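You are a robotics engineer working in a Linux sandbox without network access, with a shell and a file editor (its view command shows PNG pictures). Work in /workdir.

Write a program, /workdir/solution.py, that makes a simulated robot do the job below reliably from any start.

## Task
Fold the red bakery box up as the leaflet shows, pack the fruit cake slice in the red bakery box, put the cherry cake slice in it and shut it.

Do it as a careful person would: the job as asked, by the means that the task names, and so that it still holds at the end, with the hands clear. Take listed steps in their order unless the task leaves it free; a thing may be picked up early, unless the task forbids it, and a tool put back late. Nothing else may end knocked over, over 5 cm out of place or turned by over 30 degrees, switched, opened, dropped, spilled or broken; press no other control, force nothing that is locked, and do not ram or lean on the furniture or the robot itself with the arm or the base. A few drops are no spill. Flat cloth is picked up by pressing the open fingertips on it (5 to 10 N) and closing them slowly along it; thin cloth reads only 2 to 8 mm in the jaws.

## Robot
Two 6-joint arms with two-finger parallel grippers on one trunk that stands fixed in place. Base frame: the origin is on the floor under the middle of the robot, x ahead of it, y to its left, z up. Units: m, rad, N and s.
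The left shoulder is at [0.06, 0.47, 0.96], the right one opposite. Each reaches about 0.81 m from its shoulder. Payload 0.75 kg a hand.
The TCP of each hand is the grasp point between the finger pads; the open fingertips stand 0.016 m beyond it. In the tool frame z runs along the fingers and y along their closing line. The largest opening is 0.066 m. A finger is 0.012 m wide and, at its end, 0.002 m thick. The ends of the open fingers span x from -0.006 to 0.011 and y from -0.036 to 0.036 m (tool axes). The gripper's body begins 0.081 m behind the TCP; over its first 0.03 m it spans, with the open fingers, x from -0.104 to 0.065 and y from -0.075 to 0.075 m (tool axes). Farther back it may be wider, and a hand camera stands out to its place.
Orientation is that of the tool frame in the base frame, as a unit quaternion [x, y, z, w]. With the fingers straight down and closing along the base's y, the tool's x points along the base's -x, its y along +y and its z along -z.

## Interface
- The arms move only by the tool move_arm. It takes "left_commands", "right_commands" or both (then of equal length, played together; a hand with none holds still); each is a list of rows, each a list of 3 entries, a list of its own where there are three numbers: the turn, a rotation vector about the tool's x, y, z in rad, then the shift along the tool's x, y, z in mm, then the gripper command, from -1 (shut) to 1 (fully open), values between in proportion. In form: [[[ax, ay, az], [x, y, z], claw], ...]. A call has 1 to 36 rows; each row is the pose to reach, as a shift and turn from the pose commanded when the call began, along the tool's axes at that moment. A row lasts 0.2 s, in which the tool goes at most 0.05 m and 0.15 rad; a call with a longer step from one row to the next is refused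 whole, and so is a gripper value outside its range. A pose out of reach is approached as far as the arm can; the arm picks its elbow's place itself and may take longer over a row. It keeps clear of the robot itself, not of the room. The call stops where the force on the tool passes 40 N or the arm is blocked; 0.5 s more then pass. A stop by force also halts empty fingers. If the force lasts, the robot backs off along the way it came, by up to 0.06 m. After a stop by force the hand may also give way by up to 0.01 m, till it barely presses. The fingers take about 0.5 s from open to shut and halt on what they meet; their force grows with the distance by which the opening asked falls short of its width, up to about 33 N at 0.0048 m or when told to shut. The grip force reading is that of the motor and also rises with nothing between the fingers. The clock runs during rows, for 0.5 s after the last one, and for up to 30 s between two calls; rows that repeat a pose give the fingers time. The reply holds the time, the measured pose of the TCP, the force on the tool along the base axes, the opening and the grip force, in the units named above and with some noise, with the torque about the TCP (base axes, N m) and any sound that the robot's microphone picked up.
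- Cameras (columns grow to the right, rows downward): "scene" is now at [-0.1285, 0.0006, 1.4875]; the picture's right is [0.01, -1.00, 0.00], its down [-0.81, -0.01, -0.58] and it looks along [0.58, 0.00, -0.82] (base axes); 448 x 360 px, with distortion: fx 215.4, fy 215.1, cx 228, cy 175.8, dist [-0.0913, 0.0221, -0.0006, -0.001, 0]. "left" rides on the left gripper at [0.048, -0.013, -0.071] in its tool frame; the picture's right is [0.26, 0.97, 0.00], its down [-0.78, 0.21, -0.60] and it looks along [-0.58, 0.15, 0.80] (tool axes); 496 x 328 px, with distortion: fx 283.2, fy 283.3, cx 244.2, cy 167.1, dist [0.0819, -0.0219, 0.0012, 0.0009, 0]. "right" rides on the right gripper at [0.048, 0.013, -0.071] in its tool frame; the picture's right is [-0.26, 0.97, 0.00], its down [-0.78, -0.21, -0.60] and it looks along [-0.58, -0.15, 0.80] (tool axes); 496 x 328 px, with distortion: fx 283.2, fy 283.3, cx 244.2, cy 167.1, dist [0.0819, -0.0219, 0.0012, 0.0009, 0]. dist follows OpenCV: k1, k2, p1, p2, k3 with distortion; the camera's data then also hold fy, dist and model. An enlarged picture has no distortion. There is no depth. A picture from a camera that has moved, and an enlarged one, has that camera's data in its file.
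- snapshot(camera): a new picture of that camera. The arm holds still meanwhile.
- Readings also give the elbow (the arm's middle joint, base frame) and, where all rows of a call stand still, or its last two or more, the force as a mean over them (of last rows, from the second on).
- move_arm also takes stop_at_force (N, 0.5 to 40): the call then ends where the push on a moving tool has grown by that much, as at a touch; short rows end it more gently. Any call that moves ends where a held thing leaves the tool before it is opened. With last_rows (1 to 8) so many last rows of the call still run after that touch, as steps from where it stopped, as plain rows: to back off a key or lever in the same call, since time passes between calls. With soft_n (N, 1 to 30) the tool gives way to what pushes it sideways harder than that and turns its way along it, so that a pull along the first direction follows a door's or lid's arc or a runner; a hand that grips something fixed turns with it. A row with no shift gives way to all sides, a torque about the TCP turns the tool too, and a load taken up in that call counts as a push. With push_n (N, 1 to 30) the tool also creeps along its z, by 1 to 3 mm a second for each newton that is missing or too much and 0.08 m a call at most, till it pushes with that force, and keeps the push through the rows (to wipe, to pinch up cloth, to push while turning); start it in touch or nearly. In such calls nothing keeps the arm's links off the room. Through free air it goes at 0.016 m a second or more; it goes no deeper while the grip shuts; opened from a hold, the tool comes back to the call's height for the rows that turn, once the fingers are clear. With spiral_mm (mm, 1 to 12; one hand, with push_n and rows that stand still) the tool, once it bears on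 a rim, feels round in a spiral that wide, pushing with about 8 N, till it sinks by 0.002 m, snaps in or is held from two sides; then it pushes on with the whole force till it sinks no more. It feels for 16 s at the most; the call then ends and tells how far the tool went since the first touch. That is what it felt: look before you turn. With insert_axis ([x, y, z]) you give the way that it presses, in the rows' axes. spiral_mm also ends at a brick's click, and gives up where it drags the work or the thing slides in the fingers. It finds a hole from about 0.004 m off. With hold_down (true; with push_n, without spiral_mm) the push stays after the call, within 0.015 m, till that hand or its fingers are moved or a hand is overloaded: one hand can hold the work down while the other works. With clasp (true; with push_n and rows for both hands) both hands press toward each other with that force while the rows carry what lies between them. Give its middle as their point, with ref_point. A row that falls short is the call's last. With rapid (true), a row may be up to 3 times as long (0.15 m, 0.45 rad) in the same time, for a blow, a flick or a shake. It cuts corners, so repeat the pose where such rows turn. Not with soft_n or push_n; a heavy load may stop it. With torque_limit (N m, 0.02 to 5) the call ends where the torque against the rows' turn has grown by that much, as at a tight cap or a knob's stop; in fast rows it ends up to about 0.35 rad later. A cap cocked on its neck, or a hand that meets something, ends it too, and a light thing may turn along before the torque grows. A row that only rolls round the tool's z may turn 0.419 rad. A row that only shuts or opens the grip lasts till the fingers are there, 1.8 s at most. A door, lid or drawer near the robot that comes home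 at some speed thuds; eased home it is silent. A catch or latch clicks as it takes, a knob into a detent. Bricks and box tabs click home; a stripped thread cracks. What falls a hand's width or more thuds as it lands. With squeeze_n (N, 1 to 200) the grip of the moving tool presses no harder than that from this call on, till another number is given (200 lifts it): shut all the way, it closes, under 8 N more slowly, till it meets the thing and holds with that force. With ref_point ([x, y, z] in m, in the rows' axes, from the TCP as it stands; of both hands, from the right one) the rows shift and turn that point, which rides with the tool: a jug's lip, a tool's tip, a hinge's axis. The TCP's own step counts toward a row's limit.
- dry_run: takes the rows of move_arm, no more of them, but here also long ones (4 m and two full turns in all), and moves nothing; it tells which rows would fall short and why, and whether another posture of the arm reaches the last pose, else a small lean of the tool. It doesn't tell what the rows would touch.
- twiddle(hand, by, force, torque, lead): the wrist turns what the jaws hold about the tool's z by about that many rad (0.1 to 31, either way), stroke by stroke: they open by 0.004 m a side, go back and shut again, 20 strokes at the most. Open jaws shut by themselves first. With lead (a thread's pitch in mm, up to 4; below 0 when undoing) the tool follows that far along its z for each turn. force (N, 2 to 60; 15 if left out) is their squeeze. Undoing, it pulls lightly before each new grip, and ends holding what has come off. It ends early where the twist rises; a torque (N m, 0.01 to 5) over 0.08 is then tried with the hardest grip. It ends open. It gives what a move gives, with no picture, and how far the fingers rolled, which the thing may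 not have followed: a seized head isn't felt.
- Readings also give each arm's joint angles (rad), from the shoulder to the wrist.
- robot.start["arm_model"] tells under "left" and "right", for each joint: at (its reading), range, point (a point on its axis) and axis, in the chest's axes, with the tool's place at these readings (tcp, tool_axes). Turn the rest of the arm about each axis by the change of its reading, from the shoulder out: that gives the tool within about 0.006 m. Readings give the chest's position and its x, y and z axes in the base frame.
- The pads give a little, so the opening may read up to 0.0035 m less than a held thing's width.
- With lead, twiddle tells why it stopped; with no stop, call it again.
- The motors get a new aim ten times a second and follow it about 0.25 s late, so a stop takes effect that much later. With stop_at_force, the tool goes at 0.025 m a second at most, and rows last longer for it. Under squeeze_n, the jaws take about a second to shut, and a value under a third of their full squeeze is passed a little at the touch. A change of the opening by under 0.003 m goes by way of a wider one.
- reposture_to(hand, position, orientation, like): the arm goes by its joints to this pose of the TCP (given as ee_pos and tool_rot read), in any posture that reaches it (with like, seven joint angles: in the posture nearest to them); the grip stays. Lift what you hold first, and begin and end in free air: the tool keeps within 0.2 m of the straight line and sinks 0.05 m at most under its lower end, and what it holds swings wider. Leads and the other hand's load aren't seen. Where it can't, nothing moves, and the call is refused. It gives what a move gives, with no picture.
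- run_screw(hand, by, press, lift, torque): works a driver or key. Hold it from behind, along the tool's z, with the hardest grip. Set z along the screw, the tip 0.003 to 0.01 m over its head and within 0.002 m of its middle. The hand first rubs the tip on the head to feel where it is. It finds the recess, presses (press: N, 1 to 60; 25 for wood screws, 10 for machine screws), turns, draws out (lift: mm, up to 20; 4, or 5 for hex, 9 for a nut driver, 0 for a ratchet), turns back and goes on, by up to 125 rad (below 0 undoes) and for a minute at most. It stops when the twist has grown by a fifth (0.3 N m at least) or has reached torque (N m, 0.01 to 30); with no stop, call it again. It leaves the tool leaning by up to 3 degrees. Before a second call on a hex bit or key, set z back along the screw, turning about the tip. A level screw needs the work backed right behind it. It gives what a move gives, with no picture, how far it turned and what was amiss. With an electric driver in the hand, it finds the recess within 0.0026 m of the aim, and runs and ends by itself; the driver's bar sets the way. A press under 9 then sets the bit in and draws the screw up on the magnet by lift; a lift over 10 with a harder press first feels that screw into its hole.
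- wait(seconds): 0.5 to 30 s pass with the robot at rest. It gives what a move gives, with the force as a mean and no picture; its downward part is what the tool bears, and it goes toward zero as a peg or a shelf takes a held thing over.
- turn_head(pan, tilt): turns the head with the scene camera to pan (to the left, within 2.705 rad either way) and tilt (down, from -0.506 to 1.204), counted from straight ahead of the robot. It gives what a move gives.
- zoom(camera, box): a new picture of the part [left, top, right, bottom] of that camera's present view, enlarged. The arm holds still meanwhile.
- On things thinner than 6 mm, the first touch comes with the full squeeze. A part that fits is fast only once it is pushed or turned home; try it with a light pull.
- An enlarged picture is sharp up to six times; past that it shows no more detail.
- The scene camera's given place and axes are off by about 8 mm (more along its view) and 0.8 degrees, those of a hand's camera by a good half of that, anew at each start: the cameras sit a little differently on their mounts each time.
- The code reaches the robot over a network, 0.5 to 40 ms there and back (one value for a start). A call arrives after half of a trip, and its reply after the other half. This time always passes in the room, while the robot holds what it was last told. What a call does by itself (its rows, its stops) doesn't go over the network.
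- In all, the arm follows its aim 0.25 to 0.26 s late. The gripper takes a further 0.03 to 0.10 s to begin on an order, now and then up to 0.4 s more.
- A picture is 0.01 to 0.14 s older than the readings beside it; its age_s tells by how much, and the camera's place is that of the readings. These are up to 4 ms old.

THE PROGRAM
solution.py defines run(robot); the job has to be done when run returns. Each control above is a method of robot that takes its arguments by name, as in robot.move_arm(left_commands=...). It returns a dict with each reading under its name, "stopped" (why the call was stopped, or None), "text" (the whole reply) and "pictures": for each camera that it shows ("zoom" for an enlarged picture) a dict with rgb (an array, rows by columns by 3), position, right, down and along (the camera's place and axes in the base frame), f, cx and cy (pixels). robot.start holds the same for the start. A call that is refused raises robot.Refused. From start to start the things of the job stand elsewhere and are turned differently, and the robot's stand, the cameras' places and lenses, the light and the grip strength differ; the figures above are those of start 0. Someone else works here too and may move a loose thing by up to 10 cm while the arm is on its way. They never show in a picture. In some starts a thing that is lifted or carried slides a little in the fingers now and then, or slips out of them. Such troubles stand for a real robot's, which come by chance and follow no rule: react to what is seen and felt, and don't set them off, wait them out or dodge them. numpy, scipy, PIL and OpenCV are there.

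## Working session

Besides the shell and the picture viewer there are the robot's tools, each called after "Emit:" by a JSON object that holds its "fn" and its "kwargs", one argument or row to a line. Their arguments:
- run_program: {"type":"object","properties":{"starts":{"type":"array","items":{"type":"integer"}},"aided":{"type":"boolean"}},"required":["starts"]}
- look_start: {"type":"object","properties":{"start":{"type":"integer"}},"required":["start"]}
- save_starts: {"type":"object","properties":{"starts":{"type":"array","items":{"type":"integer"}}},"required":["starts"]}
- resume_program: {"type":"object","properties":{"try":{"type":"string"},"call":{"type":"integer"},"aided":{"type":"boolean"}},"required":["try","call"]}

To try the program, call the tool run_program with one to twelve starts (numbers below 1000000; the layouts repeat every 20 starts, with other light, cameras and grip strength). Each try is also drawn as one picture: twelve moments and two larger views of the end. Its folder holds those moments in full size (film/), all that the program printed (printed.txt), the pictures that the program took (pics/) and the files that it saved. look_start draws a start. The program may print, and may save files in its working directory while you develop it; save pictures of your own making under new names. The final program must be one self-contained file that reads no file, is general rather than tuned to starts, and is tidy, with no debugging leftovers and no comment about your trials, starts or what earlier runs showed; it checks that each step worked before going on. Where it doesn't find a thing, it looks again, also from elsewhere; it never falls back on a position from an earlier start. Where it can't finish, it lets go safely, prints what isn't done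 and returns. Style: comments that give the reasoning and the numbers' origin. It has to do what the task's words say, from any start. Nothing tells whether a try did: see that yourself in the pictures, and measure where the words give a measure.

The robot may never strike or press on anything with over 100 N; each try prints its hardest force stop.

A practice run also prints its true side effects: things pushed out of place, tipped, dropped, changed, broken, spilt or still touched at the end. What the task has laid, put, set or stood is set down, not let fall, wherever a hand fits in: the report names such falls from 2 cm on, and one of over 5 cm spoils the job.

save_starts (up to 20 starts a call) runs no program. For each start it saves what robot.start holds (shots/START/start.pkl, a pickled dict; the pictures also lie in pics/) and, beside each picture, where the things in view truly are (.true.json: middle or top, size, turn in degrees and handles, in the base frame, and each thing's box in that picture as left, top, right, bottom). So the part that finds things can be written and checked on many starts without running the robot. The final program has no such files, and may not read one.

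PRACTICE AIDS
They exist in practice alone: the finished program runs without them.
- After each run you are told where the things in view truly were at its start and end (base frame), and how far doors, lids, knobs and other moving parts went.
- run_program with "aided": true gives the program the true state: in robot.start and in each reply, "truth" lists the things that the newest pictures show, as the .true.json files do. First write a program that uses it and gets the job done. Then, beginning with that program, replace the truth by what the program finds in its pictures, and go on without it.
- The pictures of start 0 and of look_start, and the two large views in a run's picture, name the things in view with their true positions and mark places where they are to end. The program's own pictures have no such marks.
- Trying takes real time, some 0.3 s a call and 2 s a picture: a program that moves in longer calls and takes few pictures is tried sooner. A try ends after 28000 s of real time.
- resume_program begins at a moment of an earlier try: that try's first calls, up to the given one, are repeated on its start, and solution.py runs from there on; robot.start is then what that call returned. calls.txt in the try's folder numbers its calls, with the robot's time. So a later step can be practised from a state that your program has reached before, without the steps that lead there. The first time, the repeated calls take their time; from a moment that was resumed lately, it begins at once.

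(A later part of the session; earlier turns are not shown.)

Emit:
{"fn": "run_program", "kwargs": {
  "starts": [120,121,122,123,124,125,126,127,128,129,130,131]
}}

```text
start 120: the program ran to its end; ended at 680 s after 510 calls; force stops 2, the hardest at 40 N; side effects: none; picture: runs/112_start120/film.png
truly, at the start (base frame, m): red bakery box middle [0.351, 0.151, 0.741], turned 32.0 degrees; fruit cake slice middle [0.536, -0.107, 0.76], turned -56.0 degrees; red bakery box inside top [0.35, 0.153, 0.743], turned 32.0 degrees; cherry cake slice middle [0.613, -0.061, 0.76], turned -63.0 degrees; red bakery box left front ear middle [0.317, 0.013, 0.741], turned to -0.0 degrees (shut 90.0, open 0.0); red bakery box back wall middle [0.298, 0.236, 0.741], turned to -0.0 degrees (shut 90.0, open 0.0); red bakery box right back ear middle [0.385, 0.289, 0.741], turned to 0.0 degrees (shut 90.0, open 0.0); red bakery box right side middle [0.438, 0.205, 0.741], turned to -0.0 degrees (shut 90.0, open 0.0); red bakery box lid middle [0.248, 0.316, 0.741], turned to 0.0 degrees (shut 90.0, open 0.0); red bakery box right lid wing middle [0.324, 0.367, 0.741], turned to 0.0 degrees (shut 90.0, open 0.0); red bakery box left side middle [0.264, 0.097, 0.741], turned to -0.0 degrees (shut 90.0, open 0.0); red bakery box left back ear middle [0.212, 0.182, 0.741], turned to 0.0 degrees (shut 90.0, open 0.0); red bakery box inner wall middle [0.434, 0.018, 0.741], turned to 0.0 degrees (shut 90.0, open 0.0); red bakery box wall top middle [0.419, 0.042, 0.741], turned to -0.0 degrees (shut 90.0, open 0.0); red bakery box front wall middle [0.404, 0.067, 0.741], turned to -0.0 degrees (shut 90.0, open 0.0); red bakery box right front ear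 middle [0.49, 0.12, 0.741], turned to -0.0 degrees (shut 90.0, open 0.0)
truly, at the end (base frame, m): red bakery box middle [0.362, 0.03, 0.741], turned -1.0 degrees; red bakery box leaflet middle [0.633, 0.433, 0.873], turned -33.0 degrees; red bakery box back wall middle [0.364, 0.105, 0.767], turned to 87.5 degrees (shut 90.0, open 0.0)
truly, parts that move: red bakery box left front ear turns from 90 (shut) to 0 (open) degrees: -0 at the start, -4.1 to 137.9 on the way, 89.6 at the end; red bakery box back wall turns from 90 (shut) to 0 (open) degrees: -0 at the start, -1 to 90.8 on the way, 87.5 at the end; red bakery box right back ear turns from 90 (shut) to 0 (open) degrees: 0 at the start, -10.6 to 155.9 on the way, 89.5 at the end; red bakery box right side turns from 90 (shut) to 0 (open) degrees: -0 at the start, -0 to 139.7 on the way, 91.2 at the end; red bakery box lid turns from 90 (shut) to 0 (open) degrees: 0 at the start, -0.7 to 92.3 on the way, 92.3 at the end; red bakery box right lid wing turns from 90 (shut) to 0 (open) degrees: 0 at the start, 0 to 172 on the way, 99.6 at the end; red bakery box left side turns from 90 (shut) to 0 (open) degrees: -0 at the start, -0 to 136.6 on the way, 89.3 at the end; red bakery box left back ear turns from 90 (shut) to 0 (open) degrees: 0 at the start, -4.1 to 155.6 on the way, 89.4 at the end
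Done: finding the box
Done: raising sideR
raising sideL: stopped in row 5 (right hand): the force on the tool passed its limit at 40 N (the readings are from after the stop); the commanded pose is now the measured one
Done: raising sideL
Done: folding front earR
Done: folding front earL
raising the front wall: stopped in row 6 (right hand): the force on the tool passed its limit at 40 N (the readings are from after the stop); the commanded pose is now the measured one
Done: raising the front wall
Done: locking the front wall
Done: folding back earR
Done: folding back earL
Done: raising the back wall
Done: creasing the lid
Done: folding wingR
Done: folding wingL
Done: folding the flap
Done: packing the fruit cake slice
Done: packing the cherry cake slice
Done: shutting the box

start 121: the program ran to its end; ended at 864 s after 674 calls; force stops 1, the hardest at 40 N; side effects: none; picture: runs/112_start121/film.png
truly, at the start (base frame, m): red bakery box middle [0.359, 0.229, 0.741], turned 59.0 degrees; fruit cake slice middle [0.481, -0.059, 0.76], turned -54.0 degrees; red bakery box inside top [0.357, 0.229, 0.743], turned 59.0 degrees; cherry cake slice middle [0.556, -0.009, 0.76], turned -61.0 degrees; red bakery box leaflet middle [0.536, 0.493, 0.873], turned -48.0 degrees; red bakery box right side middle [0.412, 0.316, 0.741], turned to -0.0 degrees (shut 90.0, open 0.0); red bakery box right front ear middle [0.497, 0.263, 0.741], turned to -0.0 degrees (shut 90.0, open 0.0); red bakery box right back ear middle [0.327, 0.367, 0.741], turned to 0.0 degrees (shut 90.0, open 0.0); red bakery box left front ear middle [0.391, 0.089, 0.741], turned to -0.0 degrees (shut 90.0, open 0.0); serving board middle [0.519, -0.034, 0.745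], turned -57.0 degrees; red bakery box left side middle [0.306, 0.141, 0.741], turned to -0.0 degrees (shut 90.0, open 0.0); red bakery box front wall middle [0.444, 0.177, 0.741], turned to -0.0 degrees (shut 90.0, open 0.0); red bakery box back wall middle [0.274, 0.281, 0.741], turned to -0.0 degrees (shut 90.0, open 0.0); red bakery box wall top middle [0.469, 0.161, 0.741], turned to -0.0 degrees (shut 90.0, open 0.0); red bakery box inner wall middle [0.493, 0.147, 0.741], turned to 0.0 degrees (shut 90.0, open 0.0); red bakery box right lid wing middle [0.238, 0.409, 0.741], turned to 0.0 degrees (shut 90.0, open 0.0)
truly, at the end (base frame, m): red bakery box leaflet middle [0.536, 0.493, 0.873], turned -48.0 degrees; red bakery box back wall middle [0.34, 0.136, 0.767], turned to 87.7 degrees (shut 90.0, open 0.0)
truly, parts that move: red bakery box right side turns from 90 (shut) to 0 (open) degrees: -0 at the start, -0 to 140.6 on the way, 90.1 at the end; red bakery box right front ear turns from 90 (shut) to 0 (open) degrees: -0 at the start, -12.4 to 136 on the way, 89.6 at the end; red bakery box right back ear turns from 90 (shut) to 0 (open) degrees: 0 at the start, -12.4 to 161.9 on the way, 89.5 at the end; red bakery box left front ear turns from 90 (shut) to 0 (open) degrees: -0 at the start, -9.7 to 134.7 on the way, 89.6 at the end; red bakery box left side turns from 90 (shut) to 0 (open) degrees: -0 at the start, -0 to 139.3 on the way, 89.7 at the end; red bakery box front wall turns from 90 (shut) to 0 (open) degrees: -0 at the start, -0.1 to 90.5 on the way, 89.4 at the end; red bakery box back wall turns from 90 (shut) to 0 (open) degrees: -0 at the start, -0.7 to 91.2 on the way, 87.7 at the end; red bakery box wall top turns from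 90 (shut) to 0 (open) degrees: -0 at the start, -0.1 to 98.2 on the way, 87.5 at the end
Done: finding the box
Done: raising sideR
Done: raising sideL
Done: folding front earR
Done: folding front earL
raising the front wall: stopped in row 5 (right hand): the force on the tool passed its limit at 40 N (the readings are from after the stop); the commanded pose is now the measured one
Done: raising the front wall
Done: locking the front wall
Done: folding back earR
Done: folding back earL
Done: raising the back wall
Done: creasing the lid
Done: folding wingR
Done: folding wingL
Done: folding the flap
Done: packing the fruit cake slice
Done: packing the cherry cake slice
Done: shutting the box

start 122: the program ran to its end; ended at 772 s after 535 calls; force stops 1, the hardest at 40 N; side effects: none; picture: runs/112_start122/film.png
truly, at the start (base frame, m): red bakery box middle [0.352, 0.206, 0.741], turned 58.0 degrees; fruit cake slice middle [0.472, -0.036, 0.76], turned -44.0 degrees; red bakery box inside top [0.351, 0.207, 0.743], turned 58.0 degrees; cherry cake slice middle [0.538, 0.025, 0.76], turned -51.0 degrees; red bakery box right side middle [0.407, 0.292, 0.741], turned to -0.0 degrees (shut 90.0, open 0.0); red bakery box right back ear middle [0.323, 0.345, 0.741], turned to 0.0 degrees (shut 90.0, open 0.0); red bakery box back wall middle [0.268, 0.259, 0.741], turned to -0.0 degrees (shut 90.0, open 0.0); red bakery box right front ear middle [0.491, 0.239, 0.741], turned to -0.0 degrees (shut 90.0, open 0.0); red bakery box front wall middle [0.437, 0.152, 0.741], turned to -0.0 degrees (shut 90.0, open 0.0); red bakery box wall top middle [0.461, 0.137, 0.741], turned to -0.0 degrees (shut 90.0, open 0.0); red bakery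 box left side middle [0.298, 0.119, 0.741], turned to -0.0 degrees (shut 90.0, open 0.0); red bakery box leaflet middle [0.59, 0.43, 0.873], turned -39.0 degrees; red bakery box inner wall middle [0.485, 0.122, 0.741], turned to 0.0 degrees (shut 90.0, open 0.0); red bakery box left back ear middle [0.214, 0.173, 0.741], turned to 0.0 degrees (shut 90.0, open 0.0); red bakery box right lid wing middle [0.234, 0.388, 0.741], turned to 0.0 degrees (shut 90.0, open 0.0); red bakery box lid middle [0.188, 0.31, 0.741], turned to 0.0 degrees (shut 90.0, open 0.0)
truly, at the end (base frame, m): red bakery box leaflet middle [0.59, 0.43, 0.873], turned -39.0 degrees; red bakery box back wall middle [0.347, 0.176, 0.767], turned to 87.7 degrees (shut 90.0, open 0.0); red bakery box lid middle [0.343, 0.108, 0.793], turned to 92.0 degrees (shut 90.0, open 0.0); red bakery box left lid wing middle [0.274, 0.108, 0.774], turned to 99.3 degrees (shut 90.0, open 0.0); red bakery box right side middle [0.42, 0.097, 0.767], turned to 89.2 degrees (shut 90.0, open 0.0)
truly, parts that move: red bakery box right side turns from 90 (shut) to 0 (open) degrees: -0 at the start, -0 to 140 on the way, 89.2 at the end; red bakery box right back ear turns from 90 (shut) to 0 (open) degrees: 0 at the start, -11.1 to 158.7 on the way, 90.8 at the end; red bakery box back wall turns from 90 (shut) to 0 (open) degrees: -0 at the start, -0.9 to 91.4 on the way, 87.7 at the end; red bakery box right front ear turns from 90 (shut) to 0 (open) degrees: -0 at the start, -11.1 to 141.2 on the way, 90 at the end; red bakery box front wall turns from 90 (shut) to 0 (open) degrees: -0 at the start, -0.1 to 91.3 on the way, 89.5 at the end; red bakery box wall top turns from 90 (shut) to 0 (open) degrees: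 -0 at the start, -0 to 97.5 on the way, 80.2 at the end; red bakery box left side turns from 90 (shut) to 0 (open) degrees: -0 at the start, -0 to 133.7 on the way, 89.2 at the end; red bakery box inner wall turns from 90 (shut) to 0 (open) degrees: 0 at the start, 0 to 111 on the way, 98.9 at the end
Done: finding the box
Done: raising sideR
Done: raising sideL
Done: folding front earR
Done: folding front earL
raising the front wall: stopped in row 6 (right hand): the force on the tool passed its limit at 40 N (the readings are from after the stop); the commanded pose is now the measured one
Done: raising the front wall
Done: locking the front wall
Done: folding back earR
Done: folding back earL
Done: raising the back wall
Done: creasing the lid
Done: folding wingR
Done: folding wingL
Done: folding the flap
Done: packing the fruit cake slice
Done: packing the cherry cake slice
Done: shutting the box

start 123: the program ran to its end; ended at 650 s after 456 calls; force stops 0; side effects: none; picture: runs/112_start123/film.png
truly, at the start (base frame, m): red bakery box middle [0.408, 0.216, 0.741], turned 56.0 degrees; fruit cake slice middle [0.512, -0.055, 0.76], turned -64.0 degrees; red bakery box inside top [0.407, 0.217, 0.743], turned 56.0 degrees; cherry cake slice middle [0.595, -0.02, 0.76], turned -71.0 degrees; red bakery box right back ear middle [0.383, 0.356, 0.741], turned to 0.0 degrees (shut 90.0, open 0.0); red bakery box back wall middle [0.325, 0.272, 0.741], turned to -0.0 degrees (shut 90.0, open 0.0); red bakery box right side middle [0.465, 0.3, 0.741], turned to -0.0 degrees (shut 90.0, open 0.0); red bakery box right lid wing middle [0.296, 0.402, 0.741], turned to 0.0 degrees (shut 90.0, open 0.0); red bakery box lid middle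 [0.247, 0.324, 0.741], turned to 0.0 degrees (shut 90.0, open 0.0); red bakery box left back ear middle [0.269, 0.187, 0.741], turned to 0.0 degrees (shut 90.0, open 0.0); red bakery box leaflet middle [0.633, 0.41, 0.873], turned -38.0 degrees; red bakery box right front ear middle [0.548, 0.244, 0.741], turned to -0.0 degrees (shut 90.0, open 0.0); red bakery box left lid wing middle [0.193, 0.25, 0.741], turned to 0.0 degrees (shut 90.0, open 0.0); red bakery box left side middle [0.351, 0.131, 0.741], turned to -0.0 degrees (shut 90.0, open 0.0); red bakery box front wall middle [0.491, 0.16, 0.741], turned to -0.0 degrees (shut 90.0, open 0.0); red bakery box wall top middle [0.515, 0.144, 0.741], turned to -0.0 degrees (shut 90.0, open 0.0)
truly, at the end (base frame, m): red bakery box leaflet middle [0.633, 0.41, 0.873], turned -38.0 degrees; red bakery box back wall middle [0.35, 0.113, 0.767], turned to 87.6 degrees (shut 90.0, open 0.0)
truly, parts that move: red bakery box right back ear turns from 90 (shut) to 0 (open) degrees: 0 at the start, -10.7 to 163.1 on the way, 89.5 at the end; red bakery box back wall turns from 90 (shut) to 0 (open) degrees: -0 at the start, -1 to 90.6 on the way, 87.6 at the end; red bakery box right side turns from 90 (shut) to 0 (open) degrees: -0 at the start, -0 to 140.2 on the way, 90.4 at the end; red bakery box right lid wing turns from 90 (shut) to 0 (open) degrees: 0 at the start, 0 to 172 on the way, 100.1 at the end; red bakery box lid turns from 90 (shut) to 0 (open) degrees: 0 at the start, -0.7 to 92.8 on the way, 92.8 at the end; red bakery box left back ear turns from 90 (shut) to 0 (open) degrees: 0 at the start, -4.2 to 140.4 on the way, 89.4 at the end; red bakery box right front ear turns from 90 (shut) to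 0 (open) degrees: -0 at the start, -10.7 to 134.3 on the way, 89.6 at the end; red bakery box left lid wing turns from 90 (shut) to 0 (open) degrees: 0 at the start, 0 to 164.9 on the way, 95.6 at the end
Done: finding the box
Done: raising sideR
Done: raising sideL
Done: folding front earR
Done: folding front earL
Done: raising the front wall
Done: locking the front wall
Done: folding back earR
Done: folding back earL
Done: raising the back wall
Done: creasing the lid
Done: folding wingR
Done: folding wingL
Done: folding the flap
Done: packing the fruit cake slice
Done: packing the cherry cake slice
Done: shutting the box

start 124: the program ran to its end; ended at 587 s after 403 calls; force stops 0; side effects: none; picture: runs/112_start124/film.png
truly, at the start (base frame, m): red bakery box middle [0.422, -0.005, 0.741], turned -5.0 degrees; fruit cake slice middle [0.386, -0.314, 0.76], turned -114.0 degrees; red bakery box inside top [0.422, -0.003, 0.743], turned -5.0 degrees; cherry cake slice middle [0.466, -0.356, 0.76], turned -121.0 degrees; serving board middle [0.426, -0.335, 0.745], turned -117.0 degrees; red bakery box left back ear middle [0.329, 0.103, 0.741], turned to 0.0 degrees (shut 90.0, open 0.0); red bakery box left side middle [0.32, 0.004, 0.741], turned to -0.0 degrees (shut 90.0, open 0.0); red bakery box back wall middle [0.431, 0.094, 0.741], turned to -0.0 degrees (shut 90.0, open 0.0); red bakery box inner wall middle [0.408, -0.161, 0.741], turned to 0.0 degrees (shut 90.0, open 0.0); red bakery box wall top middle [0.411, -0.133, 0.741], turned to -0.0 degrees (shut 90.0, open 0.0); red bakery box left lid wing middle [0.349, 0.2, 0.741], turned to 0.0 degrees (shut 90.0, open 0.0); red bakery box left front ear middle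 [0.312, -0.096, 0.741], turned to -0.0 degrees (shut 90.0, open 0.0); red bakery box lid middle [0.439, 0.189, 0.741], turned to 0.0 degrees (shut 90.0, open 0.0); red bakery box front wall middle [0.413, -0.104, 0.741], turned to -0.0 degrees (shut 90.0, open 0.0); red bakery box right back ear middle [0.533, 0.085, 0.741], turned to 0.0 degrees (shut 90.0, open 0.0); red bakery box right side middle [0.524, -0.014, 0.741], turned to -0.0 degrees (shut 90.0, open 0.0)
truly, at the end (base frame, m): red bakery box middle [0.362, 0.022, 0.741], turned -2.0 degrees; serving board middle [0.426, -0.335, 0.745], turned -117.0 degrees; red bakery box back wall middle [0.365, 0.097, 0.767], turned to 87.5 degrees (shut 90.0, open 0.0)
truly, parts that move: red bakery box left back ear turns from 90 (shut) to 0 (open) degrees: 0 at the start, -1.5 to 153.6 on the way, 89.4 at the end; red bakery box left side turns from 90 (shut) to 0 (open) degrees: -0 at the start, -0 to 135.1 on the way, 89.4 at the end; red bakery box back wall turns from 90 (shut) to 0 (open) degrees: -0 at the start, -0.7 to 91.2 on the way, 87.5 at the end; red bakery box inner wall turns from 90 (shut) to 0 (open) degrees: 0 at the start, -1 to 103.3 on the way, 92.3 at the end; red bakery box wall top turns from 90 (shut) to 0 (open) degrees: -0 at the start, -0 to 100.6 on the way, 86.9 at the end; red bakery box left lid wing turns from 90 (shut) to 0 (open) degrees: 0 at the start, 0 to 172 on the way, 100.3 at the end; red bakery box left front ear turns from 90 (shut) to 0 (open) degrees: -0 at the start, -1.5 to 137.8 on the way, 89.6 at the end; red bakery box lid turns from 90 (shut) to 0 (open) degrees: 0 at the start, -0.7 to 91.6 on the way, 91.6 at the end
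Done: finding the box
Done: raising sideL
Done: raising sideR
Done: folding front earR
Done: folding front earL
Done: raising the front wall
Done: locking the front wall
Done: folding back earR
Done: folding back earL
Done: raising the back wall
Done: creasing the lid
Done: folding wingR
Done: folding wingL
Done: folding the flap
Done: packing the fruit cake slice
Done: packing the cherry cake slice
Done: shutting the box

start 125: the program ran to its end; ended at 665 s after 478 calls; force stops 1, the hardest at 40 N; side effects: none; picture: runs/112_start125/film.png
truly, at the start (base frame, m): red bakery box middle [0.349, 0.092, 0.741], turned 44.0 degrees; fruit cake slice middle [0.532, -0.085, 0.76], turned -38.0 degrees; red bakery box inside top [0.348, 0.093, 0.743], turned 44.0 degrees; cherry cake slice middle [0.591, -0.017, 0.76], turned -45.0 degrees; red bakery box right back ear middle [0.353, 0.234, 0.741], turned to 0.0 degrees (shut 90.0, open 0.0); red bakery box right side middle [0.422, 0.163, 0.741], turned to -0.0 degrees (shut 90.0, open 0.0); red bakery box back wall middle [0.279, 0.163, 0.741], turned to -0.0 degrees (shut 90.0, open 0.0); red bakery box left front ear middle [0.346, -0.051, 0.741], turned to -0.0 degrees (shut 90.0, open 0.0); red bakery box right lid wing middle [0.276, 0.297, 0.741], turned to 0.0 degrees (shut 90.0, open 0.0); red bakery box right front ear middle [0.492, 0.091, 0.741], turned to -0.0 degrees (shut 90.0, open 0.0); red bakery box lid middle [0.213, 0.231, 0.741], turned to 0.0 degrees (shut 90.0, open 0.0); red bakery box front wall middle [0.419, 0.02, 0.741], turned to -0.0 degrees (shut 90.0, open 0.0); red bakery box left side middle [0.276, 0.02, 0.741], turned to -0.0 degrees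 (shut 90.0, open 0.0); red bakery box left back ear middle [0.207, 0.092, 0.741], turned to 0.0 degrees (shut 90.0, open 0.0); red bakery box wall top middle [0.439, 0.0, 0.741], turned to -0.0 degrees (shut 90.0, open 0.0); red bakery box inner wall middle [0.459, -0.021, 0.741], turned to -0.0 degrees (shut 90.0, open 0.0)
truly, at the end (base frame, m): red bakery box middle [0.363, 0.036, 0.741], turned -2.0 degrees; red bakery box leaflet middle [0.555, 0.503, 0.873], turned -45.0 degrees; red bakery box back wall middle [0.366, 0.111, 0.767], turned to 87.7 degrees (shut 90.0, open 0.0)
truly, parts that move: red bakery box right back ear turns from 90 (shut) to 0 (open) degrees: 0 at the start, -14.8 to 158.4 on the way, 90.6 at the end; red bakery box right side turns from 90 (shut) to 0 (open) degrees: -0 at the start, -0 to 141.7 on the way, 89.6 at the end; red bakery box back wall turns from 90 (shut) to 0 (open) degrees: -0 at the start, -0.5 to 91.3 on the way, 87.7 at the end; red bakery box left front ear turns from 90 (shut) to 0 (open) degrees: -0 at the start, -6.2 to 137.1 on the way, 89.6 at the end; red bakery box right lid wing turns from 90 (shut) to 0 (open) degrees: 0 at the start, 0 to 166.8 on the way, 96.4 at the end; red bakery box right front ear turns from 90 (shut) to 0 (open) degrees: -0 at the start, -14.8 to 134.3 on the way, 89.6 at the end; red bakery box lid turns from 90 (shut) to 0 (open) degrees: 0 at the start, -0.8 to 92.9 on the way, 92.9 at the end; red bakery box front wall turns from 90 (shut) to 0 (open) degrees: -0 at the start, -0.1 to 90.5 on the way, 89.5 at the end
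Done: finding the box
Done: raising sideR
Done: raising sideL
Done: folding front earR
Done: folding front earL
raising the front wall: stopped in row 5 (right hand): the force on the tool passed its limit at 40 N (the readings are from after the stop); the commanded pose is now the measured one
Done: raising the front wall
Done: locking the front wall
Done: folding back earR
Done: folding back earL
Done: raising the back wall
Done: creasing the lid
Done: folding wingR
Done: folding wingL
Done: folding the flap
Done: packing the fruit cake slice
Done: packing the cherry cake slice
Done: shutting the box

start 126: the program ran to its end; ended at 645 s after 451 calls; force stops 0; side effects: none; picture: runs/112_start126/film.png
truly, at the start (base frame, m): red bakery box middle [0.375, 0.222, 0.741], turned 29.0 degrees; fruit cake slice middle [0.521, -0.076, 0.76], turned -72.0 degrees; red bakery box inside top [0.374, 0.224, 0.743], turned 29.0 degrees; cherry cake slice middle [0.608, -0.053, 0.76], turned -79.0 degrees; red bakery box left side middle [0.286, 0.172, 0.741], turned to -0.0 degrees (shut 90.0, open 0.0); red bakery box back wall middle [0.326, 0.309, 0.741], turned to -0.0 degrees (shut 90.0, open 0.0); red bakery box front wall middle [0.424, 0.135, 0.741], turned to -0.0 degrees (shut 90.0, open 0.0); red bakery box right side middle [0.464, 0.272, 0.741], turned to -0.0 degrees (shut 90.0, open 0.0); red bakery box wall top middle [0.439, 0.11, 0.741], turned to -0.0 degrees (shut 90.0, open 0.0); red bakery box left back ear middle [0.238, 0.258, 0.741], turned to 0.0 degrees (shut 90.0, open 0.0); red bakery box left front ear middle [0.336, 0.085, 0.741], turned to -0.0 degrees (shut 90.0, open 0.0); red bakery box right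 back ear middle [0.415, 0.359, 0.741], turned to 0.0 degrees (shut 90.0, open 0.0); red bakery box right front ear middle [0.513, 0.185, 0.741], turned to -0.0 degrees (shut 90.0, open 0.0); red bakery box inner wall middle [0.453, 0.085, 0.741], turned to 0.0 degrees (shut 90.0, open 0.0); red bakery box lid middle [0.28, 0.391, 0.741], turned to 0.0 degrees (shut 90.0, open 0.0); red bakery box left lid wing middle [0.199, 0.349, 0.741], turned to 0.0 degrees (shut 90.0, open 0.0)
truly, at the end (base frame, m): red bakery box middle [0.358, 0.029, 0.741], turned -2.0 degrees; red bakery box leaflet middle [0.673, 0.347, 0.873], turned -39.0 degrees; red bakery box back wall middle [0.361, 0.104, 0.767], turned to 87.5 degrees (shut 90.0, open 0.0)
truly, parts that move: red bakery box left side turns from 90 (shut) to 0 (open) degrees: -0 at the start, -0 to 135.3 on the way, 89.2 at the end; red bakery box back wall turns from 90 (shut) to 0 (open) degrees: -0 at the start, -0.9 to 91.3 on the way, 87.5 at the end; red bakery box front wall turns from 90 (shut) to 0 (open) degrees: -0 at the start, -0.1 to 90.5 on the way, 89.5 at the end; red bakery box right side turns from 90 (shut) to 0 (open) degrees: -0 at the start, -0 to 135.6 on the way, 89.4 at the end; red bakery box wall top turns from 90 (shut) to 0 (open) degrees: -0 at the start, -0.1 to 97.2 on the way, 81.5 at the end; red bakery box left back ear turns from 90 (shut) to 0 (open) degrees: 0 at the start, -1.9 to 155.3 on the way, 89.4 at the end; red bakery box left front ear turns from 90 (shut) to 0 (open) degrees: -0 at the start, -1.9 to 136.8 on the way, 89.6 at the end; red bakery box right back ear turns from 90 (shut) to 0 (open) degrees: 0 at the start, -2.5 to 156.7 on the way, 89.4 at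 the end
Done: finding the box
Done: raising sideR
Done: raising sideL
Done: folding front earR
Done: folding front earL
Done: raising the front wall
Done: locking the front wall
Done: folding back earR
Done: folding back earL
Done: raising the back wall
Done: creasing the lid
Done: folding wingR
Done: folding wingL
Done: folding the flap
Done: packing the fruit cake slice
Done: packing the cherry cake slice
Done: shutting the box

start 127: the program ran to its end; ended at 690 s after 519 calls; force stops 2, the hardest at 40 N; side effects: none; picture: runs/112_start127/film.png
truly, at the start (base frame, m): red bakery box middle [0.406, 0.188, 0.741], turned 68.0 degrees; fruit cake slice middle [0.507, -0.116, 0.76], turned -47.0 degrees; red bakery box inside top [0.404, 0.189, 0.743], turned 68.0 degrees; cherry cake slice middle [0.576, -0.059, 0.76], turned -54.0 degrees; red bakery box back wall middle [0.313, 0.226, 0.741], turned to -0.0 degrees (shut 90.0, open 0.0); red bakery box right back ear middle [0.353, 0.32, 0.741], turned to 0.0 degrees (shut 90.0, open 0.0); red bakery box right side middle [0.445, 0.283, 0.741], turned to -0.0 degrees (shut 90.0, open 0.0); red bakery box left back ear middle [0.275, 0.132, 0.741], turned to 0.0 degrees (shut 90.0, open 0.0); red bakery box left side middle [0.367, 0.094, 0.741], turned to -0.0 degrees (shut 90.0, open 0.0); red bakery box lid middle [0.226, 0.262, 0.741], turned to 0.0 degrees (shut 90.0, open 0.0); red bakery box right lid wing middle [0.258, 0.348, 0.741], turned to 0.0 degrees (shut 90.0, open 0.0); red bakery box front wall middle [0.498, 0.15, 0.741], turned to -0.0 degrees (shut 90.0, open 0.0); red bakery box left lid wing middle [0.188, 0.179, 0.741], turned to 0.0 degrees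 (shut 90.0, open 0.0); red bakery box right front ear middle [0.537, 0.245, 0.741], turned to -0.0 degrees (shut 90.0, open 0.0); red bakery box wall top middle [0.525, 0.139, 0.741], turned to -0.0 degrees (shut 90.0, open 0.0); red bakery box left front ear middle [0.459, 0.056, 0.741], turned to -0.0 degrees (shut 90.0, open 0.0)
truly, at the end (base frame, m): red bakery box middle [0.358, 0.03, 0.741], turned -1.0 degrees; red bakery box leaflet middle [0.673, 0.345, 0.873], turned -50.0 degrees; red bakery box back wall middle [0.36, 0.105, 0.767], turned to 87.5 degrees (shut 90.0, open 0.0)
truly, parts that move: red bakery box back wall turns from 90 (shut) to 0 (open) degrees: -0 at the start, -1 to 90.7 on the way, 87.5 at the end; red bakery box right back ear turns from 90 (shut) to 0 (open) degrees: 0 at the start, -11.4 to 160.3 on the way, 90.3 at the end; red bakery box right side turns from 90 (shut) to 0 (open) degrees: -0 at the start, -0 to 140.1 on the way, 90.9 at the end; red bakery box left back ear turns from 90 (shut) to 0 (open) degrees: 0 at the start, -8 to 155.9 on the way, 89.8 at the end; red bakery box left side turns from 90 (shut) to 0 (open) degrees: -0 at the start, -0 to 138.5 on the way, 89.4 at the end; red bakery box lid turns from 90 (shut) to 0 (open) degrees: 0 at the start, -0.7 to 91 on the way, 90.8 at the end; red bakery box right lid wing turns from 90 (shut) to 0 (open) degrees: 0 at the start, 0 to 172 on the way, 101 at the end; red bakery box front wall turns from 90 (shut) to 0 (open) degrees: -0 at the start, -0.1 to 90.5 on the way, 89.4 at the end
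Done: finding the box
Done: raising sideR
Done: raising sideL
Done: folding front earR
Done: folding front earL
raising the front wall: stopped in row 6 (right hand): the force on the tool passed its limit at 40 N (the readings are from after the stop); the commanded pose is now the measured one
raising the front wall: stopped in row 6 (right hand): the force on the tool passed its limit at 40 N (the readings are from after the stop); the commanded pose is now the measured one
Done: raising the front wall
Done: locking the front wall
Done: folding back earR
Done: folding back earL
Done: raising the back wall
Done: creasing the lid
Done: folding wingR
Done: folding wingL
Done: folding the flap
Done: packing the fruit cake slice
Done: packing the cherry cake slice
Done: shutting the box

start 128: the program ran to its end; ended at 463 s after 561 calls; force stops 14, the hardest at 47 N; side effects: none; picture: runs/112_start128/film.png
truly, at the start (base frame, m): red bakery box middle [0.335, 0.139, 0.741], turned 45.0 degrees; fruit cake slice middle [0.535, -0.081, 0.76], turned -59.0 degrees; red bakery box inside top [0.333, 0.14, 0.743], turned 45.0 degrees; cherry cake slice middle [0.615, -0.039, 0.76], turned -66.0 degrees; red bakery box left front ear middle [0.332, -0.004, 0.741], turned to -0.0 degrees (shut 90.0, open 0.0); red bakery box back wall middle [0.265, 0.21, 0.741], turned to -0.0 degrees (shut 90.0, open 0.0); red bakery box right side middle [0.407, 0.21, 0.741], turned to -0.0 degrees (shut 90.0, open 0.0); red bakery box inner wall middle [0.445, 0.027, 0.741], turned to 0.0 degrees (shut 90.0, open 0.0); red bakery box right back ear middle [0.337, 0.281, 0.741], turned to 0.0 degrees (shut 90.0, open 0.0); red bakery box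 wall top middle [0.425, 0.047, 0.741], turned to -0.0 degrees (shut 90.0, open 0.0); red bakery box left side middle [0.262, 0.067, 0.741], turned to -0.0 degrees (shut 90.0, open 0.0); red bakery box front wall middle [0.405, 0.068, 0.741], turned to -0.0 degrees (shut 90.0, open 0.0); red bakery box lid middle [0.198, 0.277, 0.741], turned to 0.0 degrees (shut 90.0, open 0.0); red bakery box right front ear middle [0.477, 0.139, 0.741], turned to -0.0 degrees (shut 90.0, open 0.0); red bakery box right lid wing middle [0.261, 0.343, 0.741], turned to 0.0 degrees (shut 90.0, open 0.0); serving board middle [0.575, -0.06, 0.745], turned -62.0 degrees
truly, at the end (base frame, m): red bakery box middle [0.347, 0.126, 0.741], turned 4.0 degrees; fruit cake slice middle [0.535, -0.081, 0.76], turned -59.0 degrees; red bakery box inside top [0.347, 0.127, 0.743], turned 4.0 degrees; cherry cake slice middle [0.615, -0.039, 0.76], turned -66.0 degrees; red bakery box lid flap middle [0.329, 0.409, 0.741], turned to 0.0 degrees (shut 90.0, open 0.0); red bakery box leaflet middle [0.61, 0.443, 0.873], turned -35.0 degrees; red bakery box lid middle [0.334, 0.32, 0.742], turned to -0.0 degrees (shut 90.0, open 0.0); red bakery box right lid wing middle [0.425, 0.329, 0.742], turned to 0.1 degrees (shut 90.0, open 0.0); red bakery box right back ear middle [0.421, 0.23, 0.767], turned to -0.2 degrees (shut 90.0, open 0.0); red bakery box left lid wing middle [0.243, 0.317, 0.742], turned to 0.3 degrees (shut 90.0, open 0.0); red bakery box left back ear middle [0.26, 0.22, 0.767], turned to -0.6 degrees (shut 90.0, open 0.0); red bakery box back wall middle [0.341, 0.225, 0.742], turned to 0.0 degrees (shut 90.0, open 0.0); red bakery box right side middle [0.427, 0.131, 0.767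], turned to 82.1 degrees (shut 90.0, open 0.0); red bakery box left side middle [0.266, 0.121, 0.767], turned to 80.8 degrees (shut 90.0, open 0.0)
truly, parts that move: red bakery box left front ear turns from 90 (shut) to 0 (open) degrees: -0 at the start, -7.4 to 137.8 on the way, 79.8 at the end; red bakery box back wall turns from 90 (shut) to 0 (open) degrees: -0 at the start, -0.3 to 0.4 on the way, 0 at the end; red bakery box right side turns from 90 (shut) to 0 (open) degrees: -0 at the start, -0 to 140.5 on the way, 82.1 at the end; red bakery box inner wall turns from 90 (shut) to 0 (open) degrees: 0 at the start, 0 to 0 on the way, -0 at the end; red bakery box right back ear turns from 90 (shut) to 0 (open) degrees: 0 at the start, -12.3 to 0.1 on the way, -0.2 at the end; red bakery box wall top turns from 90 (shut) to 0 (open) degrees: -0 at the start, -0 to -0 on the way, -0 at the end; red bakery box left side turns from 90 (shut) to 0 (open) degrees: -0 at the start, -0 to 138.2 on the way, 80.8 at the end; red bakery box front wall turns from 90 (shut) to 0 (open) degrees: -0 at the start, -0 to 0.3 on the way, 0.1 at the end
anded pose is now the measured one
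raising the front wall: stopped in row 6 (right hand): the force on the tool passed its limit at 40 N (the readings are from after the stop); the commanded pose is now the measured one
raising the front wall: stopped in row 5 (right hand): the force on the tool passed its limit at 45 N (the readings are from after the stop); the commanded pose is now the measured one
raising the front wall: stopped in row 5 (right hand): the force on the tool passed its limit at 47 N (the readings are from after the stop); the commanded pose is now the measured one
raising the front wall: stopped in row 5 (right hand): the force on the tool passed its limit at 46 N (the readings are from after the stop); the commanded pose is now the measured one
raising the front wall: stopped in row 6 (right hand): the force on the tool passed its limit at 40 N (the readings are from after the stop); the commanded pose is now the measured one
raising the front wall: stopped in row 5 (right hand): the force on the tool passed its limit at 47 N (the readings are from after the stop); the commanded pose is now the measured one
raising the front wall: stopped in row 5 (right hand): the force on the tool passed its limit at 43 N (the readings are from after the stop); the commanded pose is now the measured one
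raising the front wall: stopped in row 5 (right hand): the force on the tool passed its limit at 41 N (the readings are from after the stop); the commanded pose is now the measured one
raising the front wall: stopped in row 5 (right hand): the force on the tool passed its limit at 40 N (the readings are from after the stop); the commanded pose is now the measured one
raising the front wall: stopped in row 5 (right hand): the force on the tool passed its limit at 40 N (the readings are from after the stop); the commanded pose is now the measured one
raising the front wall: stopped in row 5 (right hand): the force on the tool passed its limit at 44 N (the readings are from after the stop); the commanded pose is now the measured one
Not done: raising the front wall (stopped in row 5 (right hand): the force on the tool passed its limit at 44 N (the readings are from after the stop); the commanded pose is now the measured one); nor locking the front wall, folding back earR, folding back earL, raising the back wall, creasing the lid, folding wingR, folding wingL, folding the flap, packing the fruit cake slice, packing the cherry cake slice, shutting the box

start 129: the program ran to its end; ended at 785 s after 580 calls; force stops 1, the hardest at 40 N; side effects: none; picture: runs/112_start129/film.png
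truly, at the start (base frame, m): red bakery box middle [0.418, 0.147, 0.741], turned 13.0 degrees; fruit cake slice middle [0.531, -0.103, 0.76], turned -60.0 degrees; red bakery box inside top [0.417, 0.149, 0.743], turned 13.0 degrees; cherry cake slice middle [0.611, -0.062, 0.76], turned -67.0 degrees; red bakery box left side middle [0.318, 0.124, 0.741], turned to -0.0 degrees (shut 90.0, open 0.0); red bakery box left back ear middle [0.296, 0.221, 0.741], turned to 0.0 degrees (shut 90.0, open 0.0); red bakery box left front ear middle [0.341, 0.027, 0.741], turned to -0.0 degrees (shut 90.0, open 0.0); red bakery box back wall middle [0.395, 0.244, 0.741], turned to -0.0 degrees (shut 90.0, open 0.0); red bakery box front wall middle [0.44, 0.05, 0.741], turned to -0.0 degrees (shut 90.0, open 0.0); red bakery box left lid wing middle [0.285, 0.319, 0.741], turned to 0.0 degrees (shut 90.0, open 0.0); red bakery box wall top middle [0.446, 0.022, 0.741], turned to -0.0 degrees (shut 90.0, open 0.0); red bakery box inner wall middle [0.453, -0.006, 0.741], turned to 0.0 degrees (shut 90.0, open 0.0); red bakery box lid middle [0.374, 0.336, 0.741], turned to 0.0 degrees (shut 90.0, open 0.0); red bakery box right side middle [0.517, 0.17, 0.741], turned to -0.0 degrees (shut 90.0, open 0.0); red bakery box right back ear middle [0.495, 0.267, 0.741], turned to 0.0 degrees (shut 90.0, open 0.0); red bakery box right front ear middle [0.54, 0.072, 0.741], turned to -0.0 degrees (shut 90.0, open 0.0)
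truly, at the end (base frame, m): red bakery box leaflet middle [0.659, 0.389, 0.873], turned -38.0 degrees; red bakery box back wall middle [0.364, 0.1, 0.767], turned to 87.6 degrees (shut 90.0, open 0.0)
truly, parts that move: red bakery box left side turns from 90 (shut) to 0 (open) degrees: -0 at the start, -0 to 136.1 on the way, 89.4 at the end; red bakery box left back ear turns from 90 (shut) to 0 (open) degrees: 0 at the start, -3.1 to 156.3 on the way, 89.4 at the end; red bakery box left front ear turns from 90 (shut) to 0 (open) degrees: -0 at the start, -3.2 to 136.9 on the way, 89.6 at the end; red bakery box back wall turns from 90 (shut) to 0 (open) degrees: -0 at the start, -1.2 to 91.4 on the way, 87.6 at the end; red bakery box front wall turns from 90 (shut) to 0 (open) degrees: -0 at the start, -0 to 91.4 on the way, 89.5 at the end; red bakery box left lid wing turns from 90 (shut) to 0 (open) degrees: 0 at the start, -2.3 to 172 on the way, 99.4 at the end; red bakery box wall top turns from 90 (shut) to 0 (open) degrees: -0 at the start, -0.1 to 97.4 on the way, 81 at the end; red bakery box inner wall turns from 90 (shut) to 0 (open) degrees: 0 at the start, 0 to 111.1 on the way, 98.1 at the end
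Done: finding the box
Done: raising sideL
Done: raising sideR
Done: folding front earR
Done: folding front earL
raising the front wall: stopped in row 6 (right hand): the force on the tool passed its limit at 40 N (the readings are from after the stop); the commanded pose is now the measured one
Done: raising the front wall
Done: locking the front wall
Done: folding back earR
Done: folding back earL
Done: raising the back wall
Done: creasing the lid
Done: folding wingR
Done: folding wingL
Done: folding the flap
Done: packing the fruit cake slice
Done: packing the cherry cake slice
Done: shutting the box

start 130: the program ran to its end; ended at 643 s after 450 calls; force stops 1, the hardest at 40 N; side effects: none; picture: runs/112_start130/film.png
truly, at the start (base frame, m): red bakery box middle [0.508, -0.03, 0.741], turned 3.0 degrees; fruit cake slice middle [0.354, -0.32, 0.76], turned -90.0 degrees; red bakery box inside top [0.508, -0.028, 0.743], turned 3.0 degrees; cherry cake slice middle [0.444, -0.325, 0.76], turned -97.0 degrees; serving board middle [0.399, -0.323, 0.745], turned -93.0 degrees; red bakery box inner wall middle [0.515, -0.187, 0.741], turned to 0.0 degrees (shut 90.0, open 0.0); red bakery box left front ear middle [0.41, -0.134, 0.741], turned to -0.0 degrees (shut 90.0, open 0.0); red bakery box wall top middle [0.513, -0.158, 0.741], turned to -0.0 degrees (shut 90.0, open 0.0); red bakery box left back ear middle [0.401, 0.065, 0.741], turned to 0.0 degrees (shut 90.0, open 0.0); red bakery box left side middle [0.406, -0.034, 0.741], turned to -0.0 degrees (shut 90.0, open 0.0); red bakery box front wall middle [0.512, -0.129, 0.741], turned to -0.0 degrees (shut 90.0, open 0.0); red bakery box left lid wing middle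 [0.408, 0.164, 0.741], turned to 0.0 degrees (shut 90.0, open 0.0); red bakery box back wall middle [0.503, 0.07, 0.741], turned to -0.0 degrees (shut 90.0, open 0.0); red bakery box right front ear middle [0.614, -0.125, 0.741], turned to -0.0 degrees (shut 90.0, open 0.0); red bakery box lid middle [0.499, 0.165, 0.741], turned to 0.0 degrees (shut 90.0, open 0.0); red bakery box lid flap middle [0.495, 0.254, 0.741], turned to 0.0 degrees (shut 90.0, open 0.0)
truly, at the end (base frame, m): serving board middle [0.399, -0.323, 0.745], turned -93.0 degrees; red bakery box back wall middle [0.361, 0.102, 0.767], turned to 89.7 degrees (shut 90.0, open 0.0)
truly, parts that move: red bakery box inner wall turns from 90 (shut) to 0 (open) degrees: 0 at the start, -0.2 to 111.7 on the way, 98.3 at the end; red bakery box left front ear turns from 90 (shut) to 0 (open) degrees: -0 at the start, -10.3 to 139.9 on the way, 89.6 at the end; red bakery box wall top turns from 90 (shut) to 0 (open) degrees: -0 at the start, -0.1 to 98.3 on the way, 80.8 at the end; red bakery box left back ear turns from 90 (shut) to 0 (open) degrees: 0 at the start, -10.2 to 159 on the way, 89.6 at the end; red bakery box left side turns from 90 (shut) to 0 (open) degrees: -0 at the start, -0 to 139.6 on the way, 89.4 at the end; red bakery box front wall turns from 90 (shut) to 0 (open) degrees: -0 at the start, -0.1 to 91.2 on the way, 89.5 at the end; red bakery box left lid wing turns from 90 (shut) to 0 (open) degrees: 0 at the start, 0 to 165.4 on the way, 95.8 at the end; red bakery box back wall turns from 90 (shut) to 0 (open) degrees: -0 at the start, -0.3 to 91.2 on the way, 89.7 at the end
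Done: finding the box
Done: raising sideL
Done: raising sideR
Done: folding front earR
Done: folding front earL
raising the front wall: stopped in row 6 (right hand): the force on the tool passed its limit at 40 N (the readings are from after the stop); the commanded pose is now the measured one
Done: raising the front wall
Done: locking the front wall
Done: folding back earR
Done: folding back earL
Done: raising the back wall
Done: creasing the lid
Done: folding wingR
Done: folding wingL
Done: folding the flap
Done: packing the fruit cake slice
Done: packing the cherry cake slice
Done: shutting the box

start 131: the program ran to its end; ended at 660 s after 485 calls; force stops 1, the hardest at 40 N; side effects: none; picture: runs/112_start131/film.png
truly, at the start (base frame, m): red bakery box middle [0.326, 0.133, 0.741], turned 55.0 degrees; fruit cake slice middle [0.49, -0.087, 0.76], turned -48.0 degrees; red bakery box inside top [0.325, 0.134, 0.743], turned 55.0 degrees; cherry cake slice middle [0.56, -0.03, 0.76], turned -55.0 degrees; red bakery box right side middle [0.384, 0.217, 0.741], turned to -0.0 degrees (shut 90.0, open 0.0); red bakery box right back ear middle [0.303, 0.273, 0.741], turned to 0.0 degrees (shut 90.0, open 0.0); red bakery box right front ear middle [0.467, 0.16, 0.741], turned to -0.0 degrees (shut 90.0, open 0.0); red bakery box back wall middle [0.244, 0.189, 0.741], turned to -0.0 degrees (shut 90.0, open 0.0); red bakery box right lid wing middle [0.216, 0.32, 0.741], turned to 0.0 degrees (shut 90.0, open 0.0); red bakery box left front ear middle [0.351, -0.008, 0.741], turned to -0.0 degrees (shut 90.0, open 0.0); red bakery box front wall middle [0.409, 0.076, 0.741], turned to -0.0 degrees (shut 90.0, open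 0.0); red bakery box lid middle [0.167, 0.243, 0.741], turned to 0.0 degrees (shut 90.0, open 0.0); red bakery box leaflet middle [0.586, 0.452, 0.873], turned -50.0 degrees; red bakery box left side middle [0.268, 0.049, 0.741], turned to -0.0 degrees (shut 90.0, open 0.0); red bakery box wall top middle [0.432, 0.06, 0.741], turned to -0.0 degrees (shut 90.0, open 0.0); red bakery box inner wall middle [0.456, 0.044, 0.741], turned to 0.0 degrees (shut 90.0, open 0.0)
truly, at the end (base frame, m): red bakery box leaflet middle [0.586, 0.452, 0.873], turned -50.0 degrees; red bakery box back wall middle [0.348, 0.106, 0.767], turned to 88.3 degrees (shut 90.0, open 0.0)
truly, parts that move: red bakery box right side turns from 90 (shut) to 0 (open) degrees: -0 at the start, -0 to 139.3 on the way, 90 at the end; red bakery box right back ear turns from 90 (shut) to 0 (open) degrees: 0 at the start, -9.7 to 160.1 on the way, 89.6 at the end; red bakery box right front ear turns from 90 (shut) to 0 (open) degrees: -0 at the start, -9.7 to 138.1 on the way, 89.6 at the end; red bakery box back wall turns from 90 (shut) to 0 (open) degrees: -0 at the start, -0.5 to 91.1 on the way, 88.3 at the end; red bakery box right lid wing turns from 90 (shut) to 0 (open) degrees: 0 at the start, 0 to 172 on the way, 102.5 at the end; red bakery box left front ear turns from 90 (shut) to 0 (open) degrees: -0 at the start, -2.3 to 135.4 on the way, 89.6 at the end; red bakery box front wall turns from 90 (shut) to 0 (open) degrees: -0 at the start, -0 to 92.1 on the way, 89.5 at the end; red bakery box lid turns from 90 (shut) to 0 (open) degrees: 0 at the start, -0.7 to 92.2 on the way, 92.2 at the end
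Done: finding the box
Done: raising sideR
raising sideL: stopped in row 12 (right hand): the force on the tool passed its limit at 40 N (the readings are from after the stop); the commanded pose is now the measured one
Done: raising sideL
Done: folding front earR
Done: folding front earL
Done: raising the front wall
Done: locking the front wall
Done: folding back earR
Done: folding back earL
Done: raising the back wall
Done: creasing the lid
Done: folding wingR
Done: folding wingL
Done: folding the flap
Done: packing the fruit cake slice
Done: packing the cherry cake slice
Done: shutting the box
```

```bash
cd /workdir; cp solution.py /tmp/solution_112.py; sed -n 60,230p src/a_arms.py | grep -n "STIFFNESS\|FRICTION\|def sag_and_friction" ; grep -n "def sag_and_friction" -B6 -A10 src/a_arms.py; grep -n "STIFFNESS =" -B2 -A3 src/a_arms.py; cat dev/e_step.py
```

```text
86:STIFFNESS = np.array([125., 450, 400, 30, 100, 30])  # N m / rad: how the joints give under a push on the tool
135:def sag_and_friction(hand, q):
188-    shoulder, elbow, wrist = points[1:4]
189-    links = [(.8, (shoulder + elbow) / 2, 2), (.6, (elbow + wrist) / 2, 3), (1.1, wrist + R @ [-.02, 0, .06], 6)]
190-    return sum(-9.81 * mass * np.cross(axes, centre - points)[:, 2] * (np.arange(6) < joints)
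191-               for mass, centre, joints in links)
192-
193-
194:def sag_and_friction(hand, q):
195-    """How far each joint hangs below its command, and how far friction keeps it behind (rad).
196-
197-    The factors are a fit of read against commanded joint angles."""
198-    g = gravity(hand, q)
199-    return (np.array([0, 2 + 3 * g[1], 4, 14 * g[3], 6 * g[4], 0]) / 1000,
200-            np.array([2.5, 8 + 1.65 * abs(g[1]), 8, 2.5, 3.5, 2.5]) / 1000)
201-
202-
203-def read_pose(reply, hand):
204-    return np.array(reply[hand + '_ee_pos']), Rotation.from_quat(reply[hand + '_tool_rot']).as_matrix()
143-# Parked hands hang a third of a metre over the table, beside the scene camera's view of the work.
144-PARKED = {'left': np.array([-.25, -.2, 1.65, 0, 1.55, 0]), 'right': np.array([.25, -.2, 1.65, 0, 1.55, 0])}
145:STIFFNESS = np.array([125., 450, 400, 30, 100, 30])  # N m / rad: how the joints give under a push on the tool
146-
147-
148-def chain(hand, q):
LIMIT=1500
TRIES=1
_follow=Rig.follow
def follow(s,ways,*a,**k):
    if not DBG['verbose']: return _follow(s,ways,*a,**k)
    v=DBG['verbose']
    for step in zip(*ways.values()):
        DBG['verbose']=0; _follow(s,{h:[w] for h,w in zip(ways,step)},*a,**k); DBG['verbose']=v; s.snapshot('scene')
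        cv2.imwrite(f"s_{DBG['calls']}.jpg",s.zoom(s.world.pose[:2]+[30,50],70)['rgb'][...,::-1])
        log(f"#{DBG['calls']-1}",news(),*[f"{h[0]}{w.p.round().astype(int)}>{(s.tips(h)[0]-w.p).round().astype(int)}" for h,w in zip(ways,step)])
Rig.follow=follow
def test(s): steps(s,verbose=('shutting',))
```

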